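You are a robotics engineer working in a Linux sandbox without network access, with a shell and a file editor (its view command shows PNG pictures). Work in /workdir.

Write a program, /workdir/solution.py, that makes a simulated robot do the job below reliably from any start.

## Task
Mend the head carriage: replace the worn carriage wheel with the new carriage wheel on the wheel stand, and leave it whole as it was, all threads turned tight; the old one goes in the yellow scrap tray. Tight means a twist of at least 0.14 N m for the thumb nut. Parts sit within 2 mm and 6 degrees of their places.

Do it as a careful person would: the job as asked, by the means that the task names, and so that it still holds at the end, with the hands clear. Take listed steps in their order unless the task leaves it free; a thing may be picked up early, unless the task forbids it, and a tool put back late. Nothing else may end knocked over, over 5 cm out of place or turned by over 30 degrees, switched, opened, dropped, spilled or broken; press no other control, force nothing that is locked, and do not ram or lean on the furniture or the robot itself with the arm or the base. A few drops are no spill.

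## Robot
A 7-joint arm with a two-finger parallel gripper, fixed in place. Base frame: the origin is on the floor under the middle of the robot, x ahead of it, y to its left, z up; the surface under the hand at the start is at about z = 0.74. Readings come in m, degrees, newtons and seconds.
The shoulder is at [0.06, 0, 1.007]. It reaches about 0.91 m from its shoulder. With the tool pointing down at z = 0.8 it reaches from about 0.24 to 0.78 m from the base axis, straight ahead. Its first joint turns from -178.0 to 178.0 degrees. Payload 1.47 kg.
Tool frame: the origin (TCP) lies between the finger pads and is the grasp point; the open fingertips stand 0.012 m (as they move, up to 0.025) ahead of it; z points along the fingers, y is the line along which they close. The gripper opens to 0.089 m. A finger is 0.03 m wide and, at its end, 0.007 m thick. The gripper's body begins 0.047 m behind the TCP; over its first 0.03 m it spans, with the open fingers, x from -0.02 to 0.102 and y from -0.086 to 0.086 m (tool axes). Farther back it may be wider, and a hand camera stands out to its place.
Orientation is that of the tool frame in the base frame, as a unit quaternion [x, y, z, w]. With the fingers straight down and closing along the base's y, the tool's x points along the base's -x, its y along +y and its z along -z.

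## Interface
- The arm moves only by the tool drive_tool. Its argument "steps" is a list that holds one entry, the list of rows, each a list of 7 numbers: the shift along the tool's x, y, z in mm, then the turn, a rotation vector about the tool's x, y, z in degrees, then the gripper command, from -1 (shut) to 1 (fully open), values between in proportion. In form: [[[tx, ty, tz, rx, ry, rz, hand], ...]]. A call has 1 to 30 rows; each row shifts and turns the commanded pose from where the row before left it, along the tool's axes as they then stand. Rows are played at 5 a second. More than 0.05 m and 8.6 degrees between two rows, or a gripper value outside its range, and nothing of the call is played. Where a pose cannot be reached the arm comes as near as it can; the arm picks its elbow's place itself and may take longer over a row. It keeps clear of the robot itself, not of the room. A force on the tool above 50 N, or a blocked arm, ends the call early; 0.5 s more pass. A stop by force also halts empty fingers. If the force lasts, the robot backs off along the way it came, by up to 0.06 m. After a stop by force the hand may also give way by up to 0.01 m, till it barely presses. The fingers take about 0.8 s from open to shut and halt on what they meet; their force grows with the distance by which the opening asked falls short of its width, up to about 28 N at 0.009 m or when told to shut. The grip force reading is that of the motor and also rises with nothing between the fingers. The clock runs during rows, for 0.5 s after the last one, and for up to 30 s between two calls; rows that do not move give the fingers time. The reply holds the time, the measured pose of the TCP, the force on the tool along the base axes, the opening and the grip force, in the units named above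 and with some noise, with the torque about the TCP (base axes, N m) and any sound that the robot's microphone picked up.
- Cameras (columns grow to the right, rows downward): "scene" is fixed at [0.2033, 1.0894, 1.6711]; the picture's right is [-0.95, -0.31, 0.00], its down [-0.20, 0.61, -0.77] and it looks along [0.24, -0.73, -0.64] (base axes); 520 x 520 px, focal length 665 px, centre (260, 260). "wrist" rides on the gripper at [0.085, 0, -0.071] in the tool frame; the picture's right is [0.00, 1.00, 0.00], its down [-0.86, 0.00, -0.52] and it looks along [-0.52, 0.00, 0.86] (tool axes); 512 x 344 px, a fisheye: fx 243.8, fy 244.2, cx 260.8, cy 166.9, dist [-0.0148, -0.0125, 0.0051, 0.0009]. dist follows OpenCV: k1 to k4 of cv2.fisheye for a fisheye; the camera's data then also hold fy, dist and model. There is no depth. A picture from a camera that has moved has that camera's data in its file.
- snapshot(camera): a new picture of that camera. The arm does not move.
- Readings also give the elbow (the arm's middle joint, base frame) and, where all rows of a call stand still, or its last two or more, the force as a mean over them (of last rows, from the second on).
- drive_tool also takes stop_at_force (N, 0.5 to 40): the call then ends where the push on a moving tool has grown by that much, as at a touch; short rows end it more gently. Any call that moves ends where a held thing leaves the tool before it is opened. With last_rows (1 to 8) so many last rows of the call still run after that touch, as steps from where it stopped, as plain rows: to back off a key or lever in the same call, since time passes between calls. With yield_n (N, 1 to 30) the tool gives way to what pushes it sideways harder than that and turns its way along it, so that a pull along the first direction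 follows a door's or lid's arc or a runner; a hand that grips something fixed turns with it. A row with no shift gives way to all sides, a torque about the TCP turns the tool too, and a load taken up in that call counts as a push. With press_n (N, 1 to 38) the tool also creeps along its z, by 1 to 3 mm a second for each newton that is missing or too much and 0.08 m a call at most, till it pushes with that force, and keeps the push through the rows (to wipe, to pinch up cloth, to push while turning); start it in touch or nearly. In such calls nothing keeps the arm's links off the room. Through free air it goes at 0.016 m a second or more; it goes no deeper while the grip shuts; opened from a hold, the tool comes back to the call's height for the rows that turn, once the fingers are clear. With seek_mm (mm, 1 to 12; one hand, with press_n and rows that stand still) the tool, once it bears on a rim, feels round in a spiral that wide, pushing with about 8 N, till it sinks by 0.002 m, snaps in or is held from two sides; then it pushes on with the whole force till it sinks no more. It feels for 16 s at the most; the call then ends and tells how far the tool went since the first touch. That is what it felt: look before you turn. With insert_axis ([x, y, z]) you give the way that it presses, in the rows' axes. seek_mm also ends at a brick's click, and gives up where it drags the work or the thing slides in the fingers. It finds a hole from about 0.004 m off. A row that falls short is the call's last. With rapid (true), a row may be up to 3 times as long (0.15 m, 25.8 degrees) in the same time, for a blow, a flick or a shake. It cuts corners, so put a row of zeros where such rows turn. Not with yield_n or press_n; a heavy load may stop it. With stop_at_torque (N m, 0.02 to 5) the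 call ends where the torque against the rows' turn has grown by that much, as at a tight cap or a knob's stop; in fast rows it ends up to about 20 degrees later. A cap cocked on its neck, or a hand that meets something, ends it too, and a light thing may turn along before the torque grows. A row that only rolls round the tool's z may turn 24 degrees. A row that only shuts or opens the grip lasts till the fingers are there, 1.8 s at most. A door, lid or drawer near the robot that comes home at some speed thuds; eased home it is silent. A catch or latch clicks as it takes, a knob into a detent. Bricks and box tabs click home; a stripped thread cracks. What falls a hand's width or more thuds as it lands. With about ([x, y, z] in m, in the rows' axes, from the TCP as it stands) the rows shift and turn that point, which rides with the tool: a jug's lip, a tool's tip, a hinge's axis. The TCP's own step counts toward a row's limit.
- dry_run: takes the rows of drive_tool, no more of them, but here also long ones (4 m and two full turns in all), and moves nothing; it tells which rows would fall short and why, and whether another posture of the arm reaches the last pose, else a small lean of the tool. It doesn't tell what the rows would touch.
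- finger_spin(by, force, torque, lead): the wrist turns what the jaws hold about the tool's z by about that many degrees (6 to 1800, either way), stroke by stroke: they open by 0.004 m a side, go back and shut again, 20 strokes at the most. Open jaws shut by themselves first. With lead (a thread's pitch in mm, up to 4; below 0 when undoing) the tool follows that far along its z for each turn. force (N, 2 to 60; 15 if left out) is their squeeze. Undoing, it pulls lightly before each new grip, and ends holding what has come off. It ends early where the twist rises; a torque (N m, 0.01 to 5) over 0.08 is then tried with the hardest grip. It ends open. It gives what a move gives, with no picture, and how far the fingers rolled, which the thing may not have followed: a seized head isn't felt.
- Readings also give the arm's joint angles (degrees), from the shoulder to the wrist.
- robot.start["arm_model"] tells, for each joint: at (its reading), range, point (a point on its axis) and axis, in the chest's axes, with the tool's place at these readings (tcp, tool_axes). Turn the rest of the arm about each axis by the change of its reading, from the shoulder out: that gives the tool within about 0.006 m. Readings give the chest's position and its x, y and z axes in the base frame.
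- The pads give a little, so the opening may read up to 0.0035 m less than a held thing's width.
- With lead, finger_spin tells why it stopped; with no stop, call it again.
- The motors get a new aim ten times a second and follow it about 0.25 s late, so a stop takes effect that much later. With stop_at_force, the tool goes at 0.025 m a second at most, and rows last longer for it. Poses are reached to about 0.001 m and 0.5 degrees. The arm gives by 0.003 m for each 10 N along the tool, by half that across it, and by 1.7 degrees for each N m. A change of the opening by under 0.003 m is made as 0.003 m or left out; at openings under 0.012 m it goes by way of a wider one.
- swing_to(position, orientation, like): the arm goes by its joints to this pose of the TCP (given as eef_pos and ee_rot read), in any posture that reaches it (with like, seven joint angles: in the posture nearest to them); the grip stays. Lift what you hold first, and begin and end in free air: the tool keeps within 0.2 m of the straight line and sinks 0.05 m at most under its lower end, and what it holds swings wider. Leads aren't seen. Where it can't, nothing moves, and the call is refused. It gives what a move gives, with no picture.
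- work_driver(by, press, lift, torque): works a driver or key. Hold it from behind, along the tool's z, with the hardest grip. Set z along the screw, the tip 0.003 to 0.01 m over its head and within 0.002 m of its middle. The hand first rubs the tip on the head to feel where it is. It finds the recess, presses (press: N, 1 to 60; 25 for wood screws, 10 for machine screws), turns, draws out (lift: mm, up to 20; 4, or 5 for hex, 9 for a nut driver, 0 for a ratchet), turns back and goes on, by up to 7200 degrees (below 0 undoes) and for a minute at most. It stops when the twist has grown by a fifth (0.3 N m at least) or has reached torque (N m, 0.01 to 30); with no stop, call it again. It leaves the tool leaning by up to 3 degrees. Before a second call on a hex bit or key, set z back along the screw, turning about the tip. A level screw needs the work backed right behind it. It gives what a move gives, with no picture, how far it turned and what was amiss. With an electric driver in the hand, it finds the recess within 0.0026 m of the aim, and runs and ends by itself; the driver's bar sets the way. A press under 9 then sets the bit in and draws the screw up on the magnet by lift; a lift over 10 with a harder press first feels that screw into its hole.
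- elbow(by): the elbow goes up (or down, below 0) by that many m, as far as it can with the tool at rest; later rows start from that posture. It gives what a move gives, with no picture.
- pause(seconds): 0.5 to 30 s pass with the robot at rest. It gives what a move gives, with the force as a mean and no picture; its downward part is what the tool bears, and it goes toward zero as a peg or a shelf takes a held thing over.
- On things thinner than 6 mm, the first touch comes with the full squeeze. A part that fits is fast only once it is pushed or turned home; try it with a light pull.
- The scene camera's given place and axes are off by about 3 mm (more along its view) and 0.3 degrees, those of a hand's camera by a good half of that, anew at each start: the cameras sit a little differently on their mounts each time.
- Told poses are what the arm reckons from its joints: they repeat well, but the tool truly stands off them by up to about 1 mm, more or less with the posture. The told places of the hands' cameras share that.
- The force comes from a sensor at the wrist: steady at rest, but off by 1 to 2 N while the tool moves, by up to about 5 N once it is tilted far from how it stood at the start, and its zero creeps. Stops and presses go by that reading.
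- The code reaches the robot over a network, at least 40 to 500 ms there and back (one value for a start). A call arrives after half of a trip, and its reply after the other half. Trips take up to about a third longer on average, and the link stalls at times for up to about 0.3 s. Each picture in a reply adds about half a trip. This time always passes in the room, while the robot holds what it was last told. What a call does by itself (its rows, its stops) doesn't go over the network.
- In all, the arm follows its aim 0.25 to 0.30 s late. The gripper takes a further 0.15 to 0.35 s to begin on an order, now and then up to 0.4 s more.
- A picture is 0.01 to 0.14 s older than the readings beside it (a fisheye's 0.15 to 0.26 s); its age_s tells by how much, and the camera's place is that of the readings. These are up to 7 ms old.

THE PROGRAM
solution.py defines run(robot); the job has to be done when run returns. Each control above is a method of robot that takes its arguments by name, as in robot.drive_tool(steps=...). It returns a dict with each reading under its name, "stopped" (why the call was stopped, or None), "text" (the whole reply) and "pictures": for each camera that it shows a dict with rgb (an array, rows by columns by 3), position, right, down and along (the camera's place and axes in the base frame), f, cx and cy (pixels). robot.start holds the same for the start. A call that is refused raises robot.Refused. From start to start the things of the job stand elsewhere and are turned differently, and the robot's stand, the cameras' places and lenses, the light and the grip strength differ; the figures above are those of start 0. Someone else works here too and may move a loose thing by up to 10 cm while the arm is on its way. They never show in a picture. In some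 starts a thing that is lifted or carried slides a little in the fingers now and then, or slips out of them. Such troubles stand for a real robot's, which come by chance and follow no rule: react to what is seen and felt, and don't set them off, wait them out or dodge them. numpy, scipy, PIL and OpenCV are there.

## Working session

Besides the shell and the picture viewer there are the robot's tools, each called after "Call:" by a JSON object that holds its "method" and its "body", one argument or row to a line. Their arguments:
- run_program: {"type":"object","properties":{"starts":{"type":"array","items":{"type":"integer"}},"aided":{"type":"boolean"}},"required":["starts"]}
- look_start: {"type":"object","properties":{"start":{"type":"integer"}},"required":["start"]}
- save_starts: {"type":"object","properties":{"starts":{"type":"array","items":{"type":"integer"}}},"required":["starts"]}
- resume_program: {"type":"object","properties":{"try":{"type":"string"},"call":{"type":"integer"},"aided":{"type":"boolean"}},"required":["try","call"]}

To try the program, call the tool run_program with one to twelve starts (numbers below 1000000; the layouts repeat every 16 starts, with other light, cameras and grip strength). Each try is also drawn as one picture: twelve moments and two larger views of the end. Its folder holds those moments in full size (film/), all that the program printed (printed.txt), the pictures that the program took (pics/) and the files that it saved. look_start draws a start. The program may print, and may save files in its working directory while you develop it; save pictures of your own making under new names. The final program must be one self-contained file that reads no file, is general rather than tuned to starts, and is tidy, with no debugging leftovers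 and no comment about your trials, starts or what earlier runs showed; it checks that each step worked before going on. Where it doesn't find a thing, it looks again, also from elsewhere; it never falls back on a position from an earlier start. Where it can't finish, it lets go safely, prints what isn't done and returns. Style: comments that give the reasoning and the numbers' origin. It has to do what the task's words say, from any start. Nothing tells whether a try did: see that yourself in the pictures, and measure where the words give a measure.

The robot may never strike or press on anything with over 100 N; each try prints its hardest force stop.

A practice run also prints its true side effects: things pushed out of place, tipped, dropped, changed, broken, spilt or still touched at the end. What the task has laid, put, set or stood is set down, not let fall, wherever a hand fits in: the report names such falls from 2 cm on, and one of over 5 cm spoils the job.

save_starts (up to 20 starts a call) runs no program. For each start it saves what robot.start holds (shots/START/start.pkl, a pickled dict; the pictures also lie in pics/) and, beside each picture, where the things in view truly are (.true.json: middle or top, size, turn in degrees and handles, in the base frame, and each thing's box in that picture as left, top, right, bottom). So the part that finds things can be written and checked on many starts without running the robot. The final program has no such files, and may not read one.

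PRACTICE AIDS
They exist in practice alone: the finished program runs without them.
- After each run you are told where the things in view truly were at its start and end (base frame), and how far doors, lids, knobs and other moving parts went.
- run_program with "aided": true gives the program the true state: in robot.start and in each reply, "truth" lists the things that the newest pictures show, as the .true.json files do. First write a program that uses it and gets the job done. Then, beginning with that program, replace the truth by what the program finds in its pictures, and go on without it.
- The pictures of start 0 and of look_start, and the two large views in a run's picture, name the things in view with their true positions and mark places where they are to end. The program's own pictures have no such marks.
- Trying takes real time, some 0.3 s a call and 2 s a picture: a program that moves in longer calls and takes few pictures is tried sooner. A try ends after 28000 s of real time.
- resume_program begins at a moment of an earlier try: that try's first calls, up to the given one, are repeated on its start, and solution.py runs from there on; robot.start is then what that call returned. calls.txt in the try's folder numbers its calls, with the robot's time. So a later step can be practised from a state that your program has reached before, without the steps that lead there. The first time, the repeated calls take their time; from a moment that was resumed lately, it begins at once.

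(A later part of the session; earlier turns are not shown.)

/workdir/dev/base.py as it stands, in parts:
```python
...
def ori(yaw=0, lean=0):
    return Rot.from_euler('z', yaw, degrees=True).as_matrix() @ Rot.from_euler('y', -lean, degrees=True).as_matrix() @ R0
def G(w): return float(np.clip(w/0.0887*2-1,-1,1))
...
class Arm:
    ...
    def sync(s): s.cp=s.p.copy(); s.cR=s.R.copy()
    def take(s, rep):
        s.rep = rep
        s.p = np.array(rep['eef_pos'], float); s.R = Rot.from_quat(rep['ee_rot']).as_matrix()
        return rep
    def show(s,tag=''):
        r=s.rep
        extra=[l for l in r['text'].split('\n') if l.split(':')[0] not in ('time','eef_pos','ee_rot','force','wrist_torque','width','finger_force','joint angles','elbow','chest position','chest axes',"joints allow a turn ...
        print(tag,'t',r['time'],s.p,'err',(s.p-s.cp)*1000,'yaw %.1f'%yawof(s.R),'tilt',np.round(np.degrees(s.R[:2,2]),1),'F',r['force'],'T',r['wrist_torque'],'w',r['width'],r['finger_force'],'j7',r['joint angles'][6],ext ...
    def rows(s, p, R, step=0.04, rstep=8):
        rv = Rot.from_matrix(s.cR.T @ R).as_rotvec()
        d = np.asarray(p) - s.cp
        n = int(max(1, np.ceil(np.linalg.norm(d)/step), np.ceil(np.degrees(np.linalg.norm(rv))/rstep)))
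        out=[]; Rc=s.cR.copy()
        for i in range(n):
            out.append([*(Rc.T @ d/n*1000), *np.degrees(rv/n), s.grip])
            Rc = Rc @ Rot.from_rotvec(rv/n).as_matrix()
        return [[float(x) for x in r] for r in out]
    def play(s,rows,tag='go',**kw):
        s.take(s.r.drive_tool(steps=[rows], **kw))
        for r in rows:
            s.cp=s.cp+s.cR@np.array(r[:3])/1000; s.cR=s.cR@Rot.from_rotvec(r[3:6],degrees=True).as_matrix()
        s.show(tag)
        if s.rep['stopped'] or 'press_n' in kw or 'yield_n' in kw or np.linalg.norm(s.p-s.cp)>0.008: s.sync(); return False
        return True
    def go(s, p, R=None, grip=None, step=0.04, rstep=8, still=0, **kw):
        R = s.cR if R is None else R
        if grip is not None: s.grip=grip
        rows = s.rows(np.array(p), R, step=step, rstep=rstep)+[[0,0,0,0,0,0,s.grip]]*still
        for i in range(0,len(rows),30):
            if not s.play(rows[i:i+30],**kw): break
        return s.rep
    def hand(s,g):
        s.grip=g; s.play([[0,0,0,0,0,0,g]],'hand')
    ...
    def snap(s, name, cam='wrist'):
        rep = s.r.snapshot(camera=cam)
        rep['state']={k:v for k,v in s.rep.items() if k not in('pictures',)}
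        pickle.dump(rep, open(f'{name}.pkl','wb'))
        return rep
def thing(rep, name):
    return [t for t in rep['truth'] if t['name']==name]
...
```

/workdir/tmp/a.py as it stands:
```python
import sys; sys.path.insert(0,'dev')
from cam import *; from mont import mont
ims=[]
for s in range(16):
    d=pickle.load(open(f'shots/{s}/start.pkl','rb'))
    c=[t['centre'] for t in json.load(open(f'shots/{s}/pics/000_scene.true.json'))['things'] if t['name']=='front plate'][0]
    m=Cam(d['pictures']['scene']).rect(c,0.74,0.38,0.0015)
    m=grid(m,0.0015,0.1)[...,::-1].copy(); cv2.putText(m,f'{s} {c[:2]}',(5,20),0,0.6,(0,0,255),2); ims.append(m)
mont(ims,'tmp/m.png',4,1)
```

View /workdir/tmp/h.png

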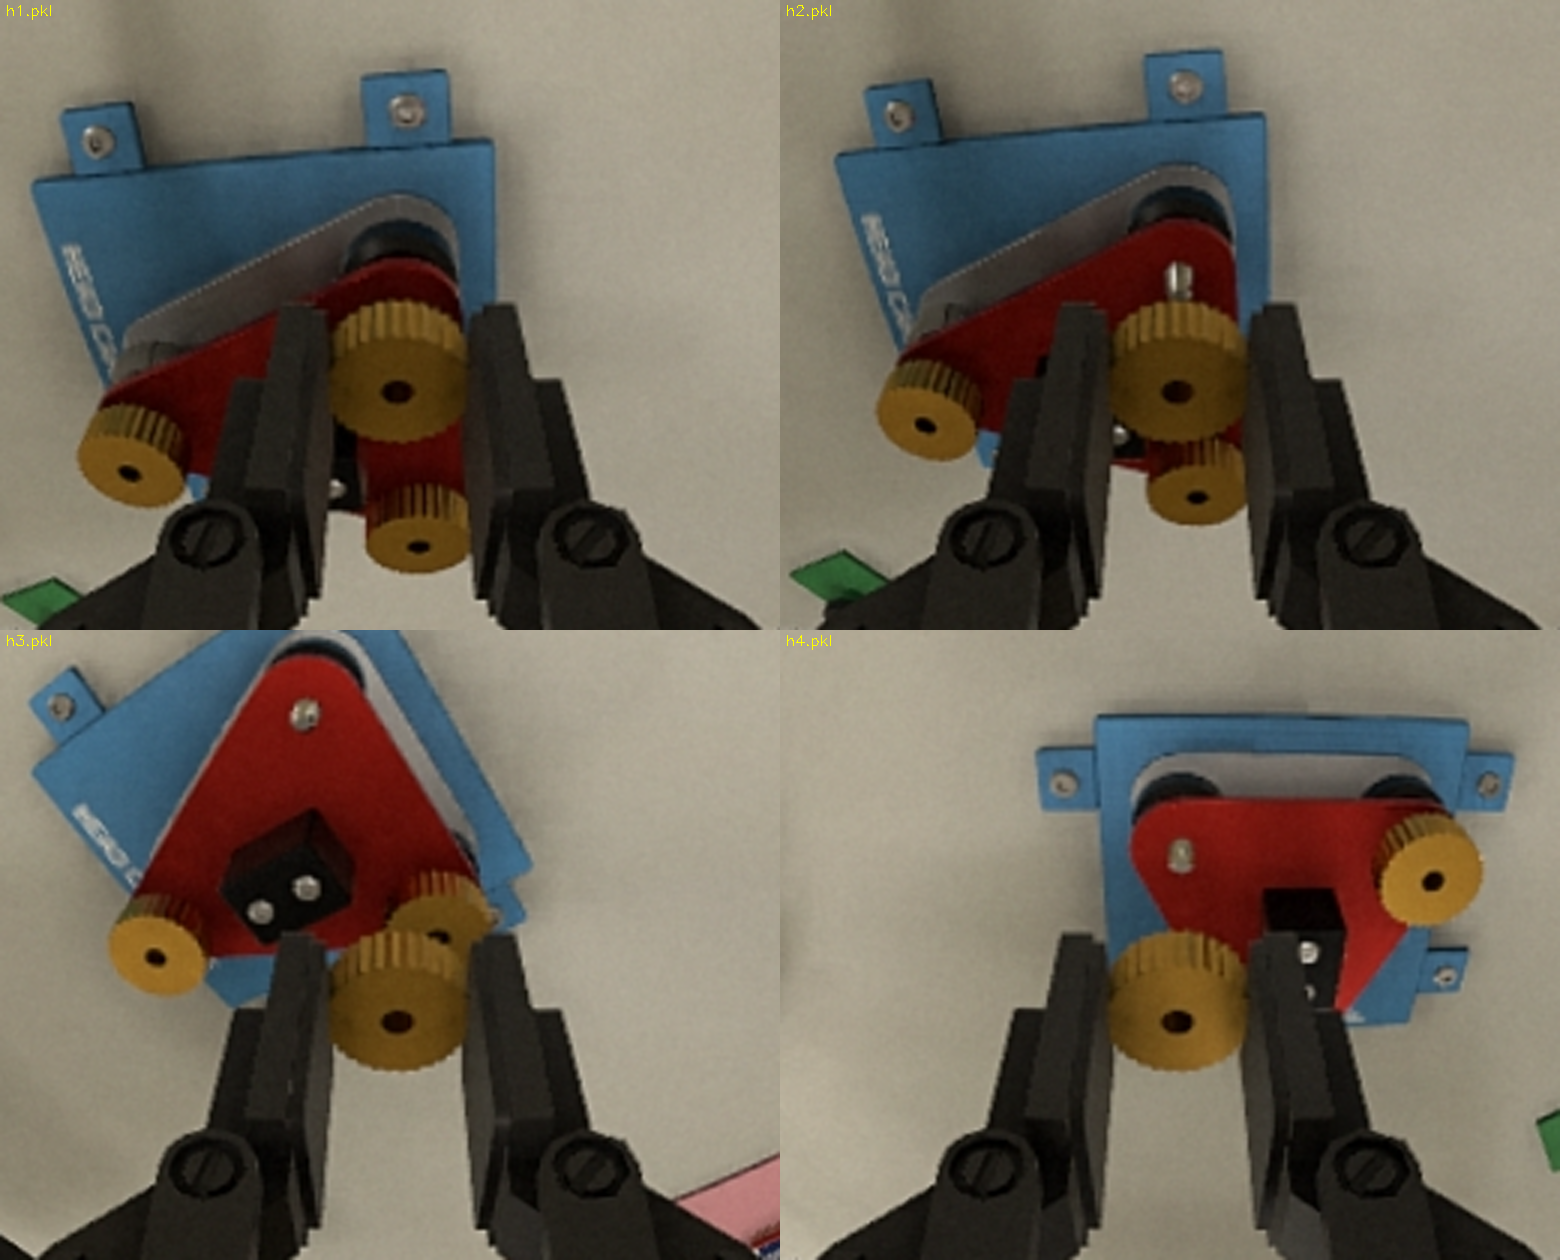

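```bash
cd /workdir; cat > dev/e7.py <<'E'
def nut(rep,n):
    t=min(thing(rep,'thumb nut'),key=lambda t:np.hypot(*(np.array(t['centre'][:2])-n)))
    print('     nut',t['centre'],t['yaw'],t['tilt'],t['foot_top_z'])
def settle(a,p,R,tol=0.00025):
    for k in range(4):
        a.sync0=a.cp.copy()
        e=np.array(p)-a.p
        if k and np.abs(e).max()<tol: break
        rv=Rot.from_matrix(a.R.T@R).as_rotvec()
        a.cp=a.p.copy(); a.cR=a.R.copy()
        a.go(p,R,still=1)
def run(robot):
    a = Arm(robot); a.grip=-1
    n = np.array([0.5659,0.1656])
    R=ori(-95)
    for dx in (0.004,0.003,0.002,0.0015,0.001,0.0005,0):
        print('DX',dx)
        settle(a,[n[0]+dx,n[1],0.816],R)
        a.sync()
        a.go(a.p-[0,0,0.010],step=0.0005,stop_at_force=4); nut(a.rep,n)
        a.play([[0,0,0,0,0,0,-1]]*2,'still'); nut(a.rep,n)
        z=a.p[2]; a.sync()
        a.go(a.p+[0,0,0.005],step=0.002,still=1); nut(a.rep,n)
        if a.p[2]-z<0.002: print('HELD'); break
E
cat dev/base.py dev/e7.py > solution.py
```

```text
(no output)
```

Call:
{"method": "resume_program", "body": {
  "try": "runs/007_start0",
  "call": 61,
  "aided": true
}}

```text
start 0: the program ran to its end; ended at 248 s after 47 calls; force stops 1, the hardest at 50 N; side effects: none; picture: runs/009_start0/film.png
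truly, at the start (base frame, m): carriage wheel middle [0.566, 0.166, 0.759], turned -90.0 degrees; carriage wheel middle [0.403, -0.022, 0.757], turned -59.0 degrees; front plate middle [0.536, 0.138, 0.778], turned -90.0 degrees; thumb nut middle [0.566, 0.166, 0.78], turned -90.0 degrees; thumb nut middle [0.566, 0.11, 0.78], turned -90.0 degrees; thumb nut middle [0.505, 0.138, 0.78], turned -90.0 degrees; worn carriage wheel middle [0.505, 0.138, 0.759], turned -90.0 degrees; yellow scrap tray top [0.545, 0.368, 0.744], turned -90.0 degrees; wheel stand middle [0.403, -0.022, 0.748], turned -59.0 degrees; scrap tray middle [0.545, 0.368, 0.752], turned -90.0 degrees
truly, at the end (base frame, m): carriage wheel middle [0.566, 0.166, 0.759], turned -90.0 degrees; carriage wheel middle [0.403, -0.022, 0.757], turned -59.0 degrees; front plate middle [0.536, 0.138, 0.778], turned -90.0 degrees; thumb nut middle [0.566, 0.166, 0.785], turned -80.0 degrees; thumb nut middle [0.566, 0.11, 0.78], turned -90.0 degrees; thumb nut middle [0.505, 0.138, 0.78], turned -90.0 degrees; worn carriage wheel middle [0.505, 0.138, 0.759], turned -90.0 degrees; yellow scrap tray top [0.545, 0.368, 0.744], turned -90.0 degrees; scrap tray middle [0.545, 0.368, 0.752], turned -90.0 degrees; wheel stand middle [0.403, -0.022, 0.748], turned -59.0 degrees; carriage leaflet middle [0.885, 0.215, 0.873], turned -97.0 degrees; blue stepper driver middle [0.56, -0.145, 0.755], turned -90.0 degrees; gold stepper driver middle [0.508, -0.145, 0.755], turned -90.0 degrees; antistatic mat middle [0.56, -0.17, 0.742], turned -90.0 degrees; gold stepper driver middle [0.56, -0.195, 0.755], turned -90.0 degrees; blue stepper driver middle [0.508, -0.195, 0.755], turned -90.0 degrees
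6 0.8165] err [-0.6 -0.1 10.3] yaw -95.1 tilt [-0.2 -0.1] F [-0.1, -0.1, 0.9] T [0.01, 0.04, -0.02] w 0.0 22.0 j7 -81.0 ['stops so far: 1, the hardest at 50 N', "stopped in row 5: the force on the tool changed by as much as was asked; the commanded pose now lies on the row's line, as far along as the tool got"]
     nut [0.566, 0.166, 0.785] -80.0 0 [0.778, 0.792]
still t 236.0 [0.5662 0.1657 0.8165] err [0.4 0.1 0. ] yaw -95.1 tilt [-0.3  0. ] F [0.2, -0.1, -0.1] T [0.01, 0.03, -0.01] w 0.0 22.2 j7 -81.0 ['mean force: [0.17, -0.07, 0.01]', 'stops so far: 1, the hardest at 50 N']
     nut [0.566, 0.166, 0.785] -80.0 0 [0.778, 0.792]
go t 237.8 [0.5657 0.1657 0.8212] err [-0.5  0.  -0.3] yaw -95.1 tilt [-0.3  0. ] F [0.3, 0.0, -0.5] T [0.0, 0.05, -0.01] w 0.0 21.5 j7 -80.7 ['stops so far: 1, the hardest at 50 N']
     nut [0.566, 0.166, 0.785] -80.0 0 [0.778, 0.792]
DX 0
go t 239.1 [0.566  0.1656 0.8163] err [0.1 0.  0.3] yaw -95.1 tilt [0.1 0.1] F [-0.6, -0.2, 1.0] T [0.0, 0.06, -0.01] w 0.0 22.4 j7 -81.0 ['stops so far: 1, the hardest at 50 N']
go t 240.4 [0.566  0.1656 0.8163] err [0.1 0.  0.3] yaw -95.1 tilt [0.2 0.1] F [-0.4, -0.1, 0.9] T [-0.01, 0.06, -0.02] w 0.0 21.5 j7 -81.0 ['stops so far: 1, the hardest at 50 N']
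go t 241.8 [0.5664 0.1658 0.8163] err [0.5 0.2 0.3] yaw -94.7 tilt [-0.  -0.2] F [0.0, 0.0, 2.0] T [0.06, 0.04, 0.0] w 0.0 21.8 j7 -81.0 ['stops so far: 1, the hardest at 50 N']
go t 243.1 [0.5659 0.1656 0.8163] err [0.  0.  0.3] yaw -94.8 tilt [ 0.1 -0.2] F [1.7, 0.6, 2.2] T [0.05, 0.0, -0.03] w 0.0 21.8 j7 -80.9 ['stops so far: 1, the hardest at 50 N']
go t 244.9 [0.5655 0.1655 0.8163] err [-0.4 -0.1 10. ] yaw -94.8 tilt [-0.  -0.3] F [0.0, 0.0, 1.0] T [0.04, 0.05, -0.01] w 0.0 22.3 j7 -80.9 ['stops so far: 1, the hardest at 50 N', "stopped in row 5: the force on the tool changed by as much as was asked; the commanded pose now lies on the row's line, as far along as the tool got"]
     nut [0.566, 0.166, 0.785] -80.0 0 [0.778, 0.792]
still t 246.2 [0.5656 0.1654 0.8163] err [ 0.1 -0.1  0. ] yaw -94.8 tilt [-0.  -0.3] F [0.4, 0.1, 0.0] T [-0.01, 0.04, 0.0] w 0.0 21.9 j7 -80.9 ['mean force: [0.2, 0.01, 0.08]', 'stops so far: 1, the hardest at 50 N']
     nut [0.566, 0.166, 0.785] -80.0 0 [0.778, 0.792]
go t 248.0 [0.5658 0.1652 0.8212] err [ 0.2 -0.2 -0.1] yaw -94.8 tilt [-0.  -0.3] F [0.3, -0.2, -0.1] T [0.02, 0.06, -0.01] w 0.0 21.8 j7 -80.6 ['stops so far: 1, the hardest at 50 N']
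     nut [0.566, 0.166, 0.785] -80.0 0 [0.778, 0.792]
```

```bash
cd /workdir; head -40 runs/009_start0/printed.txt | cut -c1-330
```

```text
DX 0.004
go t 175.6 [0.5699 0.1654 0.8164] err [ 0.  -0.2  0.4] yaw -94.9 tilt [-0.1 -0.1] F [0.2, 0.2, -0.3] T [-0.03, 0.03, -0.01] w 0.024 28.0 j7 -82.1 []
go t 177.0 [0.5699 0.1654 0.8163] err [ 0.  -0.2  0.3] yaw -94.9 tilt [0.4 0.1] F [0.4, 0.1, -0.4] T [-0.01, 0.06, -0.01] w 0.024 28.2 j7 -82.2 []
go t 178.3 [0.5702 0.1659 0.8153] err [ 0.3  0.3 -0.7] yaw -94.9 tilt [-0.3  0.3] F [0.3, 0.0, -0.4] T [0.0, 0.05, 0.0] w 0.024 27.9 j7 -82.6 []
go t 179.6 [0.5694 0.1654 0.8168] err [-0.5 -0.2  0.8] yaw -95.3 tilt [-0.  -0.3] F [0.2, 0.1, -0.4] T [-0.02, 0.03, -0.01] w 0.024 28.0 j7 -81.4 []
go t 182.8 [0.5694 0.1653 0.8135] err [ 0.  -0.1  6.7] yaw -95.3 tilt [-0.  -0.3] F [0.2, 0.0, 0.3] T [-0.01, 0.04, 0.0] w 0.024 27.4 j7 -81.6 ["stopped in row 11: the force on the tool changed by as much as was asked; the commanded pose now lies on the row's line, as far along as the tool got"]
     nut [0.57, 0.166, 0.787] -79.0 0 [0.78, 0.794]
still t 184.1 [0.5694 0.1653 0.8135] err [0. 0. 0.] yaw -95.3 tilt [-0.  -0.3] F [0.2, -0.1, -0.2] T [0.0, 0.06, 0.0] w 0.024 27.6 j7 -81.6 ['mean force: [0.24, -0.03, 0.06]']
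     nut [0.57, 0.166, 0.787] -79.0 0 [0.78, 0.794]
go t 185.9 [0.5693 0.1652 0.8189] err [-0.1 -0.1  0.4] yaw -95.3 tilt [-0.  -0.3] F [0.5, 0.0, -0.6] T [0.0, 0.06, -0.01] w 0.024 27.3 j7 -81.2 []
     nut [0.569, 0.166, 0.793] -79.0 0 [0.786, 0.8]
DX 0.003
go t 187.2 [0.5692 0.1661 0.8154] err [ 0.3  0.5 -0.6] yaw -94.8 tilt [-0.2  0.1] F [0.3, 0.1, -0.6] T [-0.02, 0.05, -0.01] w 0.024 27.9 j7 -82.2 []
go t 188.5 [0.5684 0.1655 0.8158] err [-0.5 -0.1 -0.2] yaw -95.3 tilt [0.3 0.2] F [0.5, 0.1, -0.5] T [-0.01, 0.08, -0.01] w 0.024 27.5 j7 -81.8 []
go t 189.8 [0.5697 0.1655 0.816 ] err [ 0.8 -0.1  0. ] yaw -94.8 tilt [-0.1 -0.4] F [0.2, 0.0, -0.3] T [0.0, 0.04, -0.01] w 0.024 27.6 j7 -81.7 []
go t 191.1 [0.5686 0.1652 0.8166] err [-0.3 -0.4  0.6] yaw -95.3 tilt [0.3 0.3] F [0.4, 0.1, -0.5] T [-0.02, 0.07, -0.01] w 0.024 28.0 j7 -81.8 []
go t 194.3 [0.5683 0.1656 0.8133] err [-0.3  0.4  6.7] yaw -95.3 tilt [0.3 0.3] F [0.3, 0.0, 0.1] T [-0.01, 0.05, -0.01] w 0.024 27.9 j7 -81.9 ["stopped in row 11: the force on the tool changed by as much as was asked; the commanded pose now lies on the row's line, as far along as the tool got"]
     nut [0.568, 0.166, 0.787] -79.0 0 [0.78, 0.795]
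still t 195.6 [0.5683 0.1656 0.8133] err [0. 0. 0.] yaw -95.3 tilt [0.3 0.3] F [0.3, 0.0, -0.1] T [-0.03, 0.07, 0.0] w 0.024 27.8 j7 -81.9 ['mean force: [0.23, 0.0, -0.12]']
     nut [0.569, 0.166, 0.787] -79.0 0 [0.78, 0.795]
go t 197.3 [0.5685 0.1654 0.8179] err [ 0.2 -0.2 -0.4] yaw -95.3 tilt [0.3 0.3] F [0.3, 0.0, -0.6] T [-0.01, 0.05, -0.02] w 0.024 28.0 j7 -81.6 []
     nut [0.569, 0.166, 0.792] -79.0 0 [0.785, 0.799]
DX 0.002
go t 198.7 [0.5682 0.1655 0.8162] err [ 0.3 -0.1  0.2] yaw -94.8 tilt [-0.2  0.2] F [0.2, 0.1, -0.5] T [-0.02, 0.03, -0.01] w 0.024 28.1 j7 -82.0 []
go t 200.0 [0.5681 0.1656 0.816 ] err [0.2 0.  0. ] yaw -95.3 tilt [-0.  -0.3] F [0.3, 0.0, -0.4] T [0.0, 0.05, -0.01] w 0.024 27.4 j7 -81.1 []
go t 202.6 [0.5665 0.1658 0.8132] err [-1.6  0.2  7.2] yaw -95.3 tilt [-0.7 -0.4] F [3.5, -0.3, 0.6] T [-0.03, 0.08, -0.04] w 0.024 27.7 j7 -81.1 ['stops so far: 1, the hardest at 50 N', 'stopped in row 8: the force on the tool passed its limit at 50 N (the readings are from after the stop); the commanded pose is now the measure
     nut [0.566, 0.166, 0.785] -85.0 0 [0.778, 0.792]
still t 204.1 [0.5665 0.1658 0.8132] err [0. 0. 0.] yaw -95.4 tilt [-0.7 -0.5] F [3.5, 0.0, 0.3] T [-0.05, 0.09, -0.05] w 0.024 27.9 j7 -81.0 ['mean force: [3.4, -0.18, 0.38]', 'stops so far: 1, the hardest at 50 N']
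     nut [0.566, 0.166, 0.785] -85.0 0 [0.778, 0.792]
go t 205.8 [0.5652 0.1664 0.8174] err [-1.3  0.6 -0.8] yaw -95.3 tilt [-0.7 -0.4] F [0.2, 0.0, -0.7] T [0.0, 0.04, -0.01] w 0.024 27.8 j7 -80.8 ['stops so far: 1, the hardest at 50 N']
     nut [0.565, 0.166, 0.789] -85.0 0 [0.782, 0.796]
DX 0.0015
go t 207.2 [0.5671 0.1654 0.8161] err [-0.3 -0.2  0.1] yaw -95.2 tilt [ 0.1 -0.2] F [0.4, 0.2, -0.5] T [-0.03, 0.06, -0.01] w 0.024 28.1 j7 -81.1 ['stops so far: 1, the hardest at 50 N']
go t 208.6 [0.568  0.1655 0.816 ] err [ 0.6 -0.1  0. ] yaw -94.6 tilt [-0.1  0.2] F [0.5, 0.0, -0.5] T [0.0, 0.06, 0.0] w 0.024 28.2 j7 -82.1 ['stops so far: 1, the hardest at 50 N']
go t 209.9 [0.5667 0.1654 0.8156] err [-0.7 -0.2 -0.4] yaw -95.3 tilt [ 0.1 -0.2] F [0.1, -0.1, -0.4] T [0.0, 0.03, 0.0] w 0.024 28.5 j7 -81.1 ['stops so far: 1, the hardest at 50 N']
go t 211.2 [0.568  0.1658 0.8159] err [ 0.6  0.2 -0.1] yaw -94.6 tilt [-0.1  0.2] F [0.4, -0.1, -0.7] T [0.02, 0.06, -0.02] w 0.024 27.5 j7 -82.1 ['stops so far: 1, the hardest at 50 N']
go t 213.1 [0.5668 0.166  0.8141] err [-1.2  0.2  8.2] yaw -94.6 tilt [-0.2  0.3] F [-2.3, -0.5, -0.1] T [-0.05, 0.11, -0.01] w 0.024 27.6 j7 -82.1 ['stops so far: 1, the hardest at 50 N', "stopped in row 4: the force on the tool changed by as much as was asked; the commanded pose now lies on the row's line, as far along as the 
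     nut [0.566, 0.166, 0.785] -78.0 0 [0.778, 0.792]
still t 214.4 [0.5668 0.166  0.8141] err [0. 0. 0.] yaw -94.6 tilt [-0.2  0.3] F [-2.4, -0.5, 0.1] T [-0.03, 0.11, -0.01] w 0.024 27.7 j7 -82.1 ['mean force: [-2.45, -0.53, 0.17]', 'stops so far: 1, the hardest at 50 N']
     nut [0.566, 0.166, 0.785] -78.0 0 [0.778, 0.792]
```

```bash
cd /workdir; sed -n 40,62p runs/009_start0/printed.txt | sed "s/'stops so far: 1, the hardest at 50 N'//" | cut -c1-400; grep "force on the tool passed" runs/009_start0/printed.txt | cut -c200-700
```

```text
     nut [0.566, 0.166, 0.785] -78.0 0 [0.778, 0.792]
go t 216.1 [0.5677 0.1663 0.819 ] err [ 0.9  0.3 -0.1] yaw -94.7 tilt [-0.1  0.2] F [0.4, 0.1, -0.6] T [-0.02, 0.06, -0.01] w 0.024 27.5 j7 -81.8 []
     nut [0.568, 0.166, 0.79] -78.0 0 [0.783, 0.797]
DX 0.001
go t 217.6 [0.5672 0.1649 0.8164] err [ 0.3 -0.7  0.4] yaw -95.2 tilt [ 0.1 -0.2] F [0.1, -0.1, -0.8] T [0.01, 0.02, -0.01] w 0.024 27.5 j7 -81.1 []
go t 218.9 [0.5685 0.166  0.8187] err [1.6 0.4 2.7] yaw -95.2 tilt [-0.1  0.4] F [1.3, 0.2, 1.6] T [0.0, 0.13, -0.01] w 0.0032 4.3 j7 -81.5 []
go t 220.8 [0.5666 0.1658 0.8166] err [-0.3  0.2  0.6] yaw -94.8 tilt [ 0.4 -0.1] F [0.9, 0.0, 0.8] T [0.01, 0.02, -0.01] w 0.0 22.1 j7 -81.3 [, 'stopped in row 2: the held thing left the tool; the commanded pose is now the measured one']
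go t 222.0 [0.567  0.166  0.8166] err [0.1 0.4 0.6] yaw -94.8 tilt [-0.1 -0.2] F [0.1, 0.0, 1.7] T [0.02, 0.05, 0.0] w 0.0 21.7 j7 -81.3 []
go t 224.2 [0.5667 0.1658 0.8166] err [-0.3 -0.2 10. ] yaw -94.8 tilt [-0.1 -0.2] F [0.0, -0.1, 0.9] T [0.02, 0.06, -0.01] w 0.0 21.6 j7 -81.2 [, "stopped in row 6: the force on the tool changed by as much as was asked; the commanded pose now lies on the row's line, as far along as the tool got"]
     nut [0.566, 0.166, 0.785] -80.0 0 [0.778, 0.792]
still t 225.5 [0.567  0.166  0.8166] err [0.3 0.2 0. ] yaw -94.8 tilt [-0.1 -0.2] F [0.1, -0.2, 0.1] T [0.02, 0.04, 0.0] w 0.0 22.2 j7 -81.2 ['mean force: [0.07, -0.09, 0.12]', ]
     nut [0.566, 0.166, 0.785] -80.0 0 [0.778, 0.792]
go t 227.4 [0.5669 0.1658 0.8212] err [-0.1 -0.2 -0.4] yaw -94.8 tilt [-0.1 -0.2] F [0.5, -0.1, -0.3] T [0.02, 0.08, -0.01] w 0.0 21.9 j7 -80.9 []
     nut [0.566, 0.166, 0.785] -80.0 0 [0.778, 0.792]
DX 0.0005
go t 228.7 [0.5666 0.1649 0.8162] err [ 0.2 -0.7  0.2] yaw -95.3 tilt [0.1 0.4] F [0.3, 0.1, -0.2] T [-0.02, 0.05, 0.0] w 0.0 21.9 j7 -81.4 []
go t 230.1 [0.5668 0.166  0.8165] err [0.4 0.4 0.5] yaw -94.8 tilt [-0.2 -0.3] F [0.1, -0.1, -0.2] T [0.02, 0.02, -0.01] w 0.0 22.2 j7 -81.1 []
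go t 231.3 [0.5664 0.1657 0.8163] err [0.  0.1 0.3] yaw -95.1 tilt [0.3 0.2] F [1.5, 0.5, 1.8] T [-0.04, 0.01, 0.0] w 0.0 22.0 j7 -81.1 []
go t 232.7 [0.5664 0.1657 0.8162] err [0.  0.1 0.2] yaw -95.1 tilt [-0.3  0. ] F [0.0, -0.1, 2.8] T [-0.02, 0.05, 0.0] w 0.0 22.6 j7 -81.1 []
go t 234.6 [0.5658 0.1656 0.8165] err [-0.6 -0.1 10.3] yaw -95.1 tilt [-0.2 -0.1] F [-0.1, -0.1, 0.9] T [0.01, 0.04, -0.02] w 0.0 22.0 j7 -81.0 [, "stopped in row 5: the force on the tool changed by as much as was asked; the commanded pose now lies on the row's line, as far along as the tool got"]
     nut [0.566, 0.166, 0.785] -80.0 0 [0.778, 0.792]
still t 236.0 [0.5662 0.1657 0.8165] err [0.4 0.1 0. ] yaw -95.1 tilt [-0.3  0. ] F [0.2, -0.1, -0.1] T [0.01, 0.03, -0.01] w 0.0 22.2 j7 -81.0 ['mean force: [0.17, -0.07, 0.01]', ]
     nut [0.566, 0.166, 0.785] -80.0 0 [0.778, 0.792]
row 8: the force on the tool passed its limit at 50 N (the readings are from after the stop); the commanded pose is now the measured one']
```

```bash
cd /workdir; python3 - <<'E'
s=open('dev/base.py').read()
s=s.replace("""        print(tag,'t',r['time'],s.p,'err',(s.p-s.cp)*1000,""","""        extra=[e[:70] for e in extra]
        print(tag,'t',r['time'],s.p,'err',np.round((s.p-s.cp)*1000,1),""")
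s+='''
import sys
class Tee:
    def __init__(s): s.f=open('log.txt','w')
    def write(s,x): s.f.write(x); s.f.flush()
    def flush(s): pass
_log=None
def print(*a):
    global _log
    if _log is None: _log=open('log.txt','w')
    _log.write(' '.join(str(x) for x in a)+'\\n'); _log.flush()
def near(rep,name,n):
    t=min(thing(rep,name),key=lambda t:np.hypot(*(np.array(t['centre'][:2])-n[:2])))
    print('     ',name,t['centre'],t['yaw'],t['tilt'],t['foot_top_z']); return t
'''
open('dev/base.py','w').write(s)
E
cat > dev/e8.py <<'E'
def run(robot):
    a = Arm(robot); a.grip=-1
    n = np.array([0.5659,0.1656]); N='thumb nut'
    R=ori(-95)
    a.go([n[0],n[1],0.817],R,still=1); a.sync()
    a.go(a.p-[0,0,0.010],step=0.0005,stop_at_force=4); near(a.rep,N,n)
    a.sync()
    a.go(a.p-[0,0,0.003],step=0.0005,stop_at_force=4); near(a.rep,N,n)
    op=G(0.030)
    a.play([[0,0,0.05,0,0,20,-1]]*3,'turn',stop_at_torque=0.1); near(a.rep,N,n)
    for k in range(3):
        a.play([[0,0,0,0,0,0,op]]+[[0,0,0,0,0,-20,op]]*3,'back'); near(a.rep,N,n)
        a.play([[0,0,0,0,0,0,-1]]+[[0,0,0.05,0,0,20,-1]]*3,'turn',stop_at_torque=0.1); near(a.rep,N,n)
    a.snap('a')
    # regrip lower
    a.play([[0,0,0,0,0,0,op]],'open'); a.sync()
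    a.go([n[0],n[1],0.8075],grip=op)
    for k in range(16):
        rows=([[0,0,0,0,0,0,op]]+[[0,0,0,0,0,-20,op]]*3+[[0,0,0,0,0,0,-1]]+[[0,0,0.045,0,0,20,-1]]*3)*3
        a.play(rows,'strokes',stop_at_torque=0.1); t=near(a.rep,N,n)
        if a.rep['stopped']: print(a.rep['stopped']); break
    a.play([[0,0,0,0,0,0,-1]]*2,'still')
    a.play([[0,0,0,0,0,0,op]],'open'); a.sync()
    a.go(a.p,ori(-95),grip=op); a.hand(-1)
    for k in range(20):
        a.play([[0,0,0,0,0,3,-1]]+[[0,0,0,0,0,0,-1]]*2,'inch'); near(a.rep,N,n)
E
cat dev/base.py dev/e8.py > solution.py
```

```text
(no output)
```

Call:
{"method": "resume_program", "body": {
  "try": "runs/007_start0",
  "call": 61,
  "aided": true
}}

```text
start 0: the program ran to its end; ended at 345 s after 48 calls; force stops 0; side effects: carriage nut1 is still touched; picture: runs/010_start0/film.png
truly, at the start (base frame, m): carriage wheel middle [0.566, 0.166, 0.759], turned -90.0 degrees; carriage wheel middle [0.403, -0.022, 0.757], turned -59.0 degrees; front plate middle [0.536, 0.138, 0.778], turned -90.0 degrees; thumb nut middle [0.566, 0.166, 0.78], turned -90.0 degrees; thumb nut middle [0.566, 0.11, 0.78], turned -90.0 degrees; thumb nut middle [0.505, 0.138, 0.78], turned -90.0 degrees; worn carriage wheel middle [0.505, 0.138, 0.759], turned -90.0 degrees; yellow scrap tray top [0.545, 0.368, 0.744], turned -90.0 degrees; wheel stand middle [0.403, -0.022, 0.748], turned -59.0 degrees; scrap tray middle [0.545, 0.368, 0.752], turned -90.0 degrees
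truly, at the end (base frame, m): carriage wheel middle [0.566, 0.166, 0.759], turned -90.0 degrees; carriage wheel middle [0.566, 0.11, 0.759], turned -90.0 degrees; carriage wheel middle [0.403, -0.022, 0.757], turned -59.0 degrees; front plate middle [0.536, 0.138, 0.778], turned -90.0 degrees; thumb nut middle [0.566, 0.166, 0.78], turned -80.0 degrees; thumb nut middle [0.566, 0.11, 0.78], turned -90.0 degrees; thumb nut middle [0.505, 0.138, 0.78], turned -90.0 degrees; worn carriage wheel middle [0.505, 0.138, 0.759], turned -90.0 degrees; yellow scrap tray top [0.545, 0.368, 0.744], turned -90.0 degrees; scrap tray middle [0.545, 0.368, 0.752], turned -90.0 degrees; wheel stand middle [0.403, -0.022, 0.748], turned -59.0 degrees; carriage leaflet middle [0.885, 0.215, 0.873], turned -97.0 degrees; blue stepper driver middle [0.56, -0.145, 0.755], turned -90.0 degrees; gold stepper driver middle [0.508, -0.145, 0.755], turned -90.0 degrees; antistatic mat middle [0.56, -0.17, 0.742], turned -90.0 degrees; gold stepper driver middle [0.56, -0.195, 0.755], turned -90.0 degrees
```

```bash
cd /workdir; cat runs/010_start0/log.txt | sed 's/tilt \[[^]]*\]//; s/j7 [-0-9.]*//' | cut -c1-260
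```

```text
go t 175.6 [0.5657 0.1651 0.8172] err [-0.2 -0.5  0.2] yaw -94.9  F [0.2, 0.3, -0.4] T [-0.05, 0.04, 0.0] w 0.024 27.9  []
go t 178.9 [0.5661 0.165  0.8117] err [ 0.4 -0.1  4.5] yaw -94.9  F [1.9, -0.1, -1.3] T [0.0, 0.02, -0.01] w 0.024 27.8  ['stopped in row 12: the force on the tool changed by as much as was ask']
      thumb nut [0.566, 0.166, 0.785] -78.0 0 [0.778, 0.792]
go t 181.2 [0.5661 0.165  0.8117] err [0. 0. 3.] yaw -94.9  F [0.6, -0.2, 0.3] T [0.0, 0.02, 0.0] w 0.024 28.4  ['stopped in row 6: the force on the tool changed by as much as was aske']
      thumb nut [0.566, 0.166, 0.785] -78.0 0 [0.778, 0.792]
turn t 182.8 [0.5662 0.1649 0.8116] err [ 0.1 -0.1  0. ] yaw -154.9  F [0.7, -0.1, -0.1] T [-0.02, 0.09, 0.02] w 0.024 27.7  []
      thumb nut [0.566, 0.166, 0.785] -138.0 0 [0.778, 0.792]
back t 185.1 [0.5659 0.1655 0.8113] err [-0.2  0.5 -0.3] yaw -94.8  F [0.4, 0.1, -0.3] T [-0.02, 0.06, -0.01] w 0.03 0.1  []
      thumb nut [0.566, 0.166, 0.785] -138.0 0 [0.778, 0.792]
turn t 187.4 [0.5663 0.1651 0.8108] err [ 0.2  0.1 -0.6] yaw -155.4  F [2.7, 1.1, -0.2] T [0.01, 0.02, 0.01] w 0.024 27.7  []
      thumb nut [0.566, 0.166, 0.785] 161.0 0 [0.778, 0.792]
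back t 189.5 [0.5656 0.1659 0.8115] err [-0.5  0.9  0.1] yaw -94.9  F [0.5, 0.0, 0.1] T [0.0, 0.08, -0.01] w 0.03 0.2  []
      thumb nut [0.566, 0.166, 0.785] 161.0 0 [0.778, 0.792]
turn t 191.6 [0.5664 0.1653 0.8112] err [ 0.3  0.3 -0.1] yaw -155.2  F [2.7, 0.6, 1.3] T [-0.01, 0.07, -0.01] w 0.024 28.1  []
      thumb nut [0.566, 0.166, 0.785] 101.0 0 [0.778, 0.792]
back t 193.8 [0.5653 0.1655 0.8105] err [-0.8  0.5 -0.8] yaw -94.6  F [0.2, 0.0, -0.5] T [0.01, 0.03, 0.0] w 0.03 0.1  []
      thumb nut [0.566, 0.166, 0.785] 101.0 0 [0.778, 0.792]
turn t 196.1 [0.5663 0.1649 0.8106] err [ 0.2 -0.1 -0.5] yaw -155.3  F [0.6, -0.2, -0.1] T [-0.01, 0.07, -0.01] w 0.0235 27.7  []
      thumb nut [0.566, 0.166, 0.785] 41.0 0 [0.778, 0.792]
open t 198.5 [0.5663 0.1649 0.8106] err [ 0.2 -0.1 -0.5] yaw -155.2  F [0.4, 0.1, -0.1] T [-0.02, 0.06, -0.01] w 0.03 0.0  ['mean force: [0.37, -0.05, -0.12]']
go t 199.6 [0.5657 0.1661 0.8071] err [-0.2  0.5 -0.4] yaw -155.2  F [0.4, -0.1, -0.2] T [0.01, 0.05, -0.01] w 0.03 0.1  []
strokes t 209.2 [0.567  0.1655 0.8076] err [ 1.1 -0.1  0.5] yaw -155.0  F [5.5, -0.6, -0.3] T [0.02, -0.11, 0.02] w 0.0235 27.8  []
      thumb nut [0.566, 0.166, 0.784] -139.0 0 [0.777, 0.791]
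strokes t 219.2 [0.5667 0.1654 0.8077] err [ 0.8 -0.2  1. ] yaw -155.0  F [4.1, -1.0, -0.3] T [-0.01, -0.04, 0.01] w 0.0235 28.0  []
      thumb nut [0.566, 0.166, 0.784] 41.0 0 [0.777, 0.791]
strokes t 229.1 [0.5669 0.1655 0.8071] err [ 1.  -0.1  0.8] yaw -154.9  F [5.7, 0.0, -0.3] T [0.02, -0.02, 0.01] w 0.0235 27.8  []
      thumb nut [0.566, 0.166, 0.784] -139.0 0 [0.777, 0.791]
strokes t 239.8 [0.5668 0.1655 0.8079] err [ 0.9 -0.1  2. ] yaw -155.3  F [3.1, -0.9, 1.2] T [-0.01, 0.02, 0.02] w 0.0235 27.5  []
      thumb nut [0.566, 0.166, 0.783] 41.0 0 [0.776, 0.79]
strokes t 249.3 [0.5667 0.1654 0.8072] err [ 0.8 -0.2  1.7] yaw -155.0  F [3.2, -0.1, -0.4] T [0.04, -0.06, 0.01] w 0.0235 27.9  []
      thumb nut [0.566, 0.166, 0.783] -140.0 0 [0.776, 0.79]
strokes t 259.4 [0.5668 0.1654 0.8071] err [ 0.9 -0.2  2. ] yaw -155.0  F [4.1, -0.7, -0.4] T [0.01, -0.09, 0.01] w 0.0235 27.4  []
      thumb nut [0.566, 0.166, 0.782] 41.0 0 [0.775, 0.789]
strokes t 269.1 [0.5669 0.1655 0.8076] err [ 1.  -0.1  2.9] yaw -155.2  F [4.8, 0.3, -0.5] T [-0.01, -0.04, 0.02] w 0.024 27.5  []
      thumb nut [0.566, 0.166, 0.782] -138.0 0 [0.775, 0.789]
strokes t 280.1 [0.5669 0.1655 0.8077] err [ 1.  -0.1  3.4] yaw -154.9  F [4.0, -1.1, -0.3] T [0.02, 0.03, 0.02] w 0.024 27.9  []
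      thumb nut [0.566, 0.166, 0.782] 42.0 0 [0.775, 0.789]
strokes t 290.4 [0.5667 0.1654 0.8076] err [ 0.8 -0.2  3.7] yaw -154.9  F [4.2, -1.1, -0.4] T [0.04, -0.08, 0.02] w 0.024 27.5  []
      thumb nut [0.566, 0.166, 0.781] -139.0 0 [0.774, 0.788]
strokes t 299.9 [0.5669 0.1655 0.8071] err [ 1.  -0.1  3.6] yaw -155.2  F [4.1, -0.8, -0.4] T [-0.04, -0.06, 0.02] w 0.024 28.1  []
      thumb nut [0.566, 0.166, 0.781] 43.0 0 [0.774, 0.788]
strokes t 306.9 [0.5662 0.1655 0.8071] err [ 0.3 -0.1  4.1] yaw -146.4  F [0.4, -0.1, -0.5] T [0.01, 0.07, -0.01] w 0.03 0.1  ['stopped in row 17: the torque grew by the amount asked; the commanded ']
      thumb nut [0.566, 0.166, 0.781] -76.0 0 [0.774, 0.788]
stopped in row 17: the torque grew by the amount asked; the commanded pose is now the measured one
still t 308.6 [0.5666 0.1652 0.8075] err [ 0.4 -0.3  0.4] yaw -146.6  F [0.7, -0.3, -0.3] T [0.01, 0.06, -0.02] w 0.024 28.0  ['mean force: [0.51, -0.16, -0.35]']
open t 310.2 [0.5666 0.1653 0.8075] err [ 0.4 -0.2  0.4] yaw -146.6  F [0.2, -0.1, -0.4] T [0.02, 0.04, 0.0] w 0.03 0.1  ['mean force: [0.47, -0.17, -0.38]']
go t 312.5 [0.5663 0.1656 0.8073] err [-0.3  0.3 -0.2] yaw -94.9  F [0.6, -0.1, -0.6] T [0.01, 0.1, 0.01] w 0.0305 0.1  []
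hand t 314.1 [0.5663 0.1654 0.8072] err [-0.3  0.1 -0.3] yaw -94.9  F [-1.0, -0.2, 0.0] T [0.02, 0.09, 0.02] w 0.024 27.6  ['mean force: [-0.53, -0.12, -0.06]']
inch t 315.6 [0.5663 0.1654 0.8072] err [-0.3  0.1 -0.3] yaw -97.5  F [0.0, 0.0, -0.2] T [0.0, 0.03, 0.24] w 0.024 27.9  ['mean force: [-0.16, -0.07, -0.38]']
      thumb nut [0.566, 0.166, 0.781] -79.0 0 [0.774, 0.788]
inch t 317.1 [0.5664 0.1656 0.8072] err [-0.2  0.3 -0.3] yaw -100.2  F [0.7, 0.1, -0.3] T [0.04, 0.06, 0.34] w 0.024 27.8  ['mean force: [0.63, 0.0, -0.29]']
      thumb nut [0.566, 0.166, 0.78] -80.0 0 [0.773, 0.788]
inch t 318.6 [0.5664 0.1656 0.8072] err [-0.2  0.3 -0.3] yaw -103.4  F [0.8, 0.1, -0.5] T [0.01, 0.06, 0.29] w 0.0245 28.1  ['mean force: [0.82, 0.03, -0.39]']
      thumb nut [0.566, 0.166, 0.78] -80.0 0 [0.773, 0.787]
inch t 320.1 [0.5664 0.1656 0.8072] err [-0.2  0.3 -0.3] yaw -106.3  F [0.5, -0.2, -0.4] T [0.0, 0.05, 0.26] w 0.0245 27.5  ['mean force: [0.6, -0.09, -0.38]']
      thumb nut [0.566, 0.166, 0.78] -80.0 0 [0.773, 0.787]
inch t 321.7 [0.5665 0.1655 0.8072] err [-0.1  0.2 -0.3] yaw -109.3  F [0.7, -0.2, -0.3] T [-0.01, 0.08, 0.19] w 0.0245 28.0  ['mean force: [0.43, -0.06, -0.39]']
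      thumb nut [0.566, 0.166, 0.78] -80.0 0 [0.773, 0.788]
inch t 323.2 [0.5666 0.1657 0.8072] err [ 0.   0.4 -0.3] yaw -112.7  F [0.9, 0.0, -0.4] T [0.02, 0.08, 0.16] w 0.0245 27.8  ['mean force: [0.71, -0.13, -0.33]']
      thumb nut [0.566, 0.166, 0.78] -80.0 0 [0.773, 0.788]
inch t 324.7 [0.5667 0.1658 0.8072] err [ 0.1  0.5 -0.3] yaw -115.7  F [0.8, 0.2, -0.2] T [0.0, 0.02, 0.14] w 0.0245 28.0  ['mean force: [0.8, -0.02, -0.28]']
      thumb nut [0.566, 0.166, 0.78] -80.0 0 [0.773, 0.788]
inch t 326.2 [0.5666 0.1655 0.8072] err [ 0.   0.2 -0.3] yaw -118.5  F [0.2, 0.2, -0.2] T [0.03, 0.07, 0.08] w 0.0245 28.0  ['mean force: [0.08, 0.04, -0.18]']
      thumb nut [0.566, 0.166, 0.78] -80.0 0 [0.773, 0.788]
inch t 327.8 [0.5666 0.1654 0.8072] err [ 0.   0.1 -0.3] yaw -121.6  F [0.3, -0.2, -0.4] T [0.01, 0.06, 0.08] w 0.024 27.9  ['mean force: [0.22, -0.13, -0.41]']
      thumb nut [0.566, 0.166, 0.78] -80.0 0 [0.773, 0.788]
inch t 329.3 [0.5667 0.1655 0.8072] err [ 0.1  0.2 -0.3] yaw -124.6  F [0.5, 0.0, -0.4] T [0.0, 0.01, 0.2] w 0.0235 28.2  ['mean force: [0.52, -0.1, -0.52]']
      thumb nut [0.566, 0.166, 0.78] -80.0 0 [0.773, 0.787]
inch t 330.8 [0.5667 0.1657 0.8073] err [ 0.1  0.4 -0.2] yaw -127.1  F [0.7, -0.1, -0.4] T [0.01, 0.05, 0.26] w 0.024 27.5  ['mean force: [0.61, -0.2, -0.36]']
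      thumb nut [0.566, 0.166, 0.78] -80.0 0 [0.773, 0.788]
inch t 332.4 [0.5667 0.1657 0.8074] err [ 0.1  0.4 -0.1] yaw -130.1  F [3.1, 0.4, -0.5] T [0.03, -0.01, 0.35] w 0.024 28.1  ['mean force: [1.97, 0.1, -0.47]']
      thumb nut [0.566, 0.166, 0.781] -80.0 0 [0.773, 0.788]
inch t 333.9 [0.5668 0.1656 0.8073] err [ 0.2  0.3 -0.2] yaw -133.3  F [0.7, -0.3, -0.4] T [0.03, 0.06, 0.25] w 0.0245 27.4  ['mean force: [0.58, -0.18, -0.33]']
      thumb nut [0.566, 0.166, 0.78] -80.0 0 [0.773, 0.788]
inch t 335.4 [0.5665 0.1653 0.8074] err [-0.1  0.  -0.1] yaw -136.5  F [0.5, -0.4, -0.3] T [0.02, 0.08, 0.22] w 0.0245 28.3  ['mean force: [0.72, -0.52, -0.24]']
      thumb nut [0.566, 0.166, 0.78] -80.0 0 [0.773, 0.787]
inch t 337.0 [0.5666 0.1654 0.8074] err [ 0.   0.1 -0.1] yaw -139.3  F [0.6, -0.1, -0.4] T [-0.01, 0.03, 0.22] w 0.0245 27.8  ['mean force: [0.67, -0.22, -0.36]']
      thumb nut [0.566, 0.166, 0.78] -80.0 0 [0.773, 0.788]
inch t 338.6 [0.5666 0.1653 0.8074] err [ 0.   0.  -0.1] yaw -142.4  F [0.5, -0.3, -0.4] T [0.03, 0.08, 0.16] w 0.0245 28.0  ['mean force: [0.64, -0.31, -0.31]']
      thumb nut [0.566, 0.166, 0.78] -80.0 0 [0.773, 0.788]
inch t 340.1 [0.5667 0.1653 0.8074] err [ 0.1  0.  -0.1] yaw -145.7  F [0.3, -0.2, -0.4] T [0.01, 0.07, 0.14] w 0.0245 28.0  ['mean force: [0.35, -0.19, -0.38]']
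      thumb nut [0.566, 0.166, 0.78] -80.0 0 [0.773, 0.788]
inch t 341.6 [0.5668 0.1653 0.8074] err [ 0.2  0.  -0.1] yaw -148.4  F [0.4, -0.2, -0.6] T [0.01, 0.04, 0.08] w 0.0245 27.8  ['mean force: [0.52, -0.29, -0.52]']
      thumb nut [0.566, 0.166, 0.78] -80.0 0 [0.773, 0.788]
inch t 343.2 [0.5668 0.1653 0.8074] err [ 0.2  0.  -0.1] yaw -151.8  F [1.0, -0.3, -0.4] T [-0.02, 0.03, 0.06] w 0.024 28.1  ['mean force: [1.83, -0.24, -0.36]']
      thumb nut [0.566, 0.166, 0.78] -80.0 0 [0.773, 0.788]
inch t 344.8 [0.5668 0.1653 0.8074] err [ 0.2  0.  -0.1] yaw -154.5  F [0.6, -0.4, -0.3] T [0.0, 0.06, 0.17] w 0.0235 28.1  ['mean force: [0.68, -0.47, -0.26]']
      thumb nut [0.566, 0.166, 0.78] -80.0 0 [0.773, 0.787]
```

```bash
cd /workdir; python3 - <<'E'
s=open('dev/base.py').read()
s=s.replace("""            out.append([*(Rc.T @ d/n*1000), *np.degrees(rv/n), s.grip])
            Rc = Rc @ Rot.from_rotvec(rv/n).as_matrix()""","""            tgt=s.cR@Rot.from_rotvec(rv*(i+1)/n).as_matrix()
            sh=np.round(Rc.T @ (s.cp+d*(i+1)/n-pc)*1000,1); tu=np.round(Rot.from_matrix(Rc.T@tgt).as_rotvec(degrees=True),1)
            out.append([*sh, *tu, s.grip]); pc=pc+Rc@sh/1000
            Rc = Rc @ Rot.from_rotvec(tu,degrees=True).as_matrix()""").replace("out=[]; Rc=s.cR.copy()","out=[]; Rc=s.cR.copy(); pc=s.cp.copy()")
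s+='''
def swing(a,p,R):
    j1=np.degrees(np.arctan2(p[1],p[0]-0.06))
    a.take(a.r.swing_to(position=[float(x) for x in p],orientation=[float(x) for x in Rot.from_matrix(R).as_quat()],like=[float(j1),10,0,110,0,60,0])); a.sync(); a.show('swing')
'''
open('dev/base.py','w').write(s)
E
cat > dev/e9.py <<'E'
def run(robot):
    a = Arm(robot); N='thumb nut'
    c = np.array(thing(robot.start,'front plate')[0]['centre'])
    swing(a,[c[0]-0.1,c[1],0.90],ori(180))
    for r in ([0.04,0,0,0,0,0],[0.14,0,0,0,0,0],[0.16,0,0,0,0,0],[0,0,0,0,0,0.04],[0,0,0,0,0,0.14],[0,0,0,0,0,0.16]):
        a.play([r+[1]]*30,str(r))
    a.sync()
    op=G(0.031)
    for i,(d,y0) in enumerate((((0.030,-0.0283),95),((0.030,0.0283),205),((-0.0305,0),150))):
        n=c[:2]+d
        a.go([*n,0.83],ori(y0+30),grip=op,still=1); a.snap(f'n{i}_above')
        a.go([*n,0.803],ori(y0+30),step=0.005)
        a.go([*n,0.803],ori(y0+60)); a.snap(f'n{i}_open')
        for k in range(15):
            rows=([[0,0,0,0,0,0,op]]+[[0,0,0,0,0,20,op]]*3+[[0,0,0,0,0,0,-1]]+[[0,0,-0.1 if k<13 else 0,0,0,-20,-1]]+[[0,0,0,0,0,-20,-1]]*2)*3
            a.play(rows,'strokes'); near(a.rep,N,n)
            if k in (0,11): a.snap(f'n{i}_k{k}')
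        a.grip=-1
        a.go(a.cp,ori(y0+30),still=1); a.snap(f'n{i}_grip')
        a.go(a.cp+[0,0,0.003],still=2); near(a.rep,N,n)
        a.go(a.cp+[0,0,0.010],step=0.003,stop_at_force=10); near(a.rep,N,n); a.snap(f'n{i}_up')
        park=c[:2]+[-0.105,(-0.05,0.09,0.02)[i]]
        a.go([*park,a.cp[2]],ori(180),step=0.02)
        a.go([*park,0.776],step=0.02); a.snap(f'n{i}_low')
        a.go([*park,0.762],step=0.001,stop_at_force=3); near(a.rep,N,park)
        a.hand(G(0.036)); a.snap(f'n{i}_rel'); near(a.rep,N,park)
        a.go(a.cp+[0,0,0.025],step=0.01,still=1); a.snap(f'n{i}_over')
        a.go(a.cp+[0,0,0.04],still=1); a.snap(f'n{i}_high'); near(a.rep,N,park)
    a.go([c[0]-0.035,c[1],0.85],ori(180),still=1); a.snap('bare')
E
cat dev/base.py dev/e9.py > solution.py
```

```text
(no output)
```

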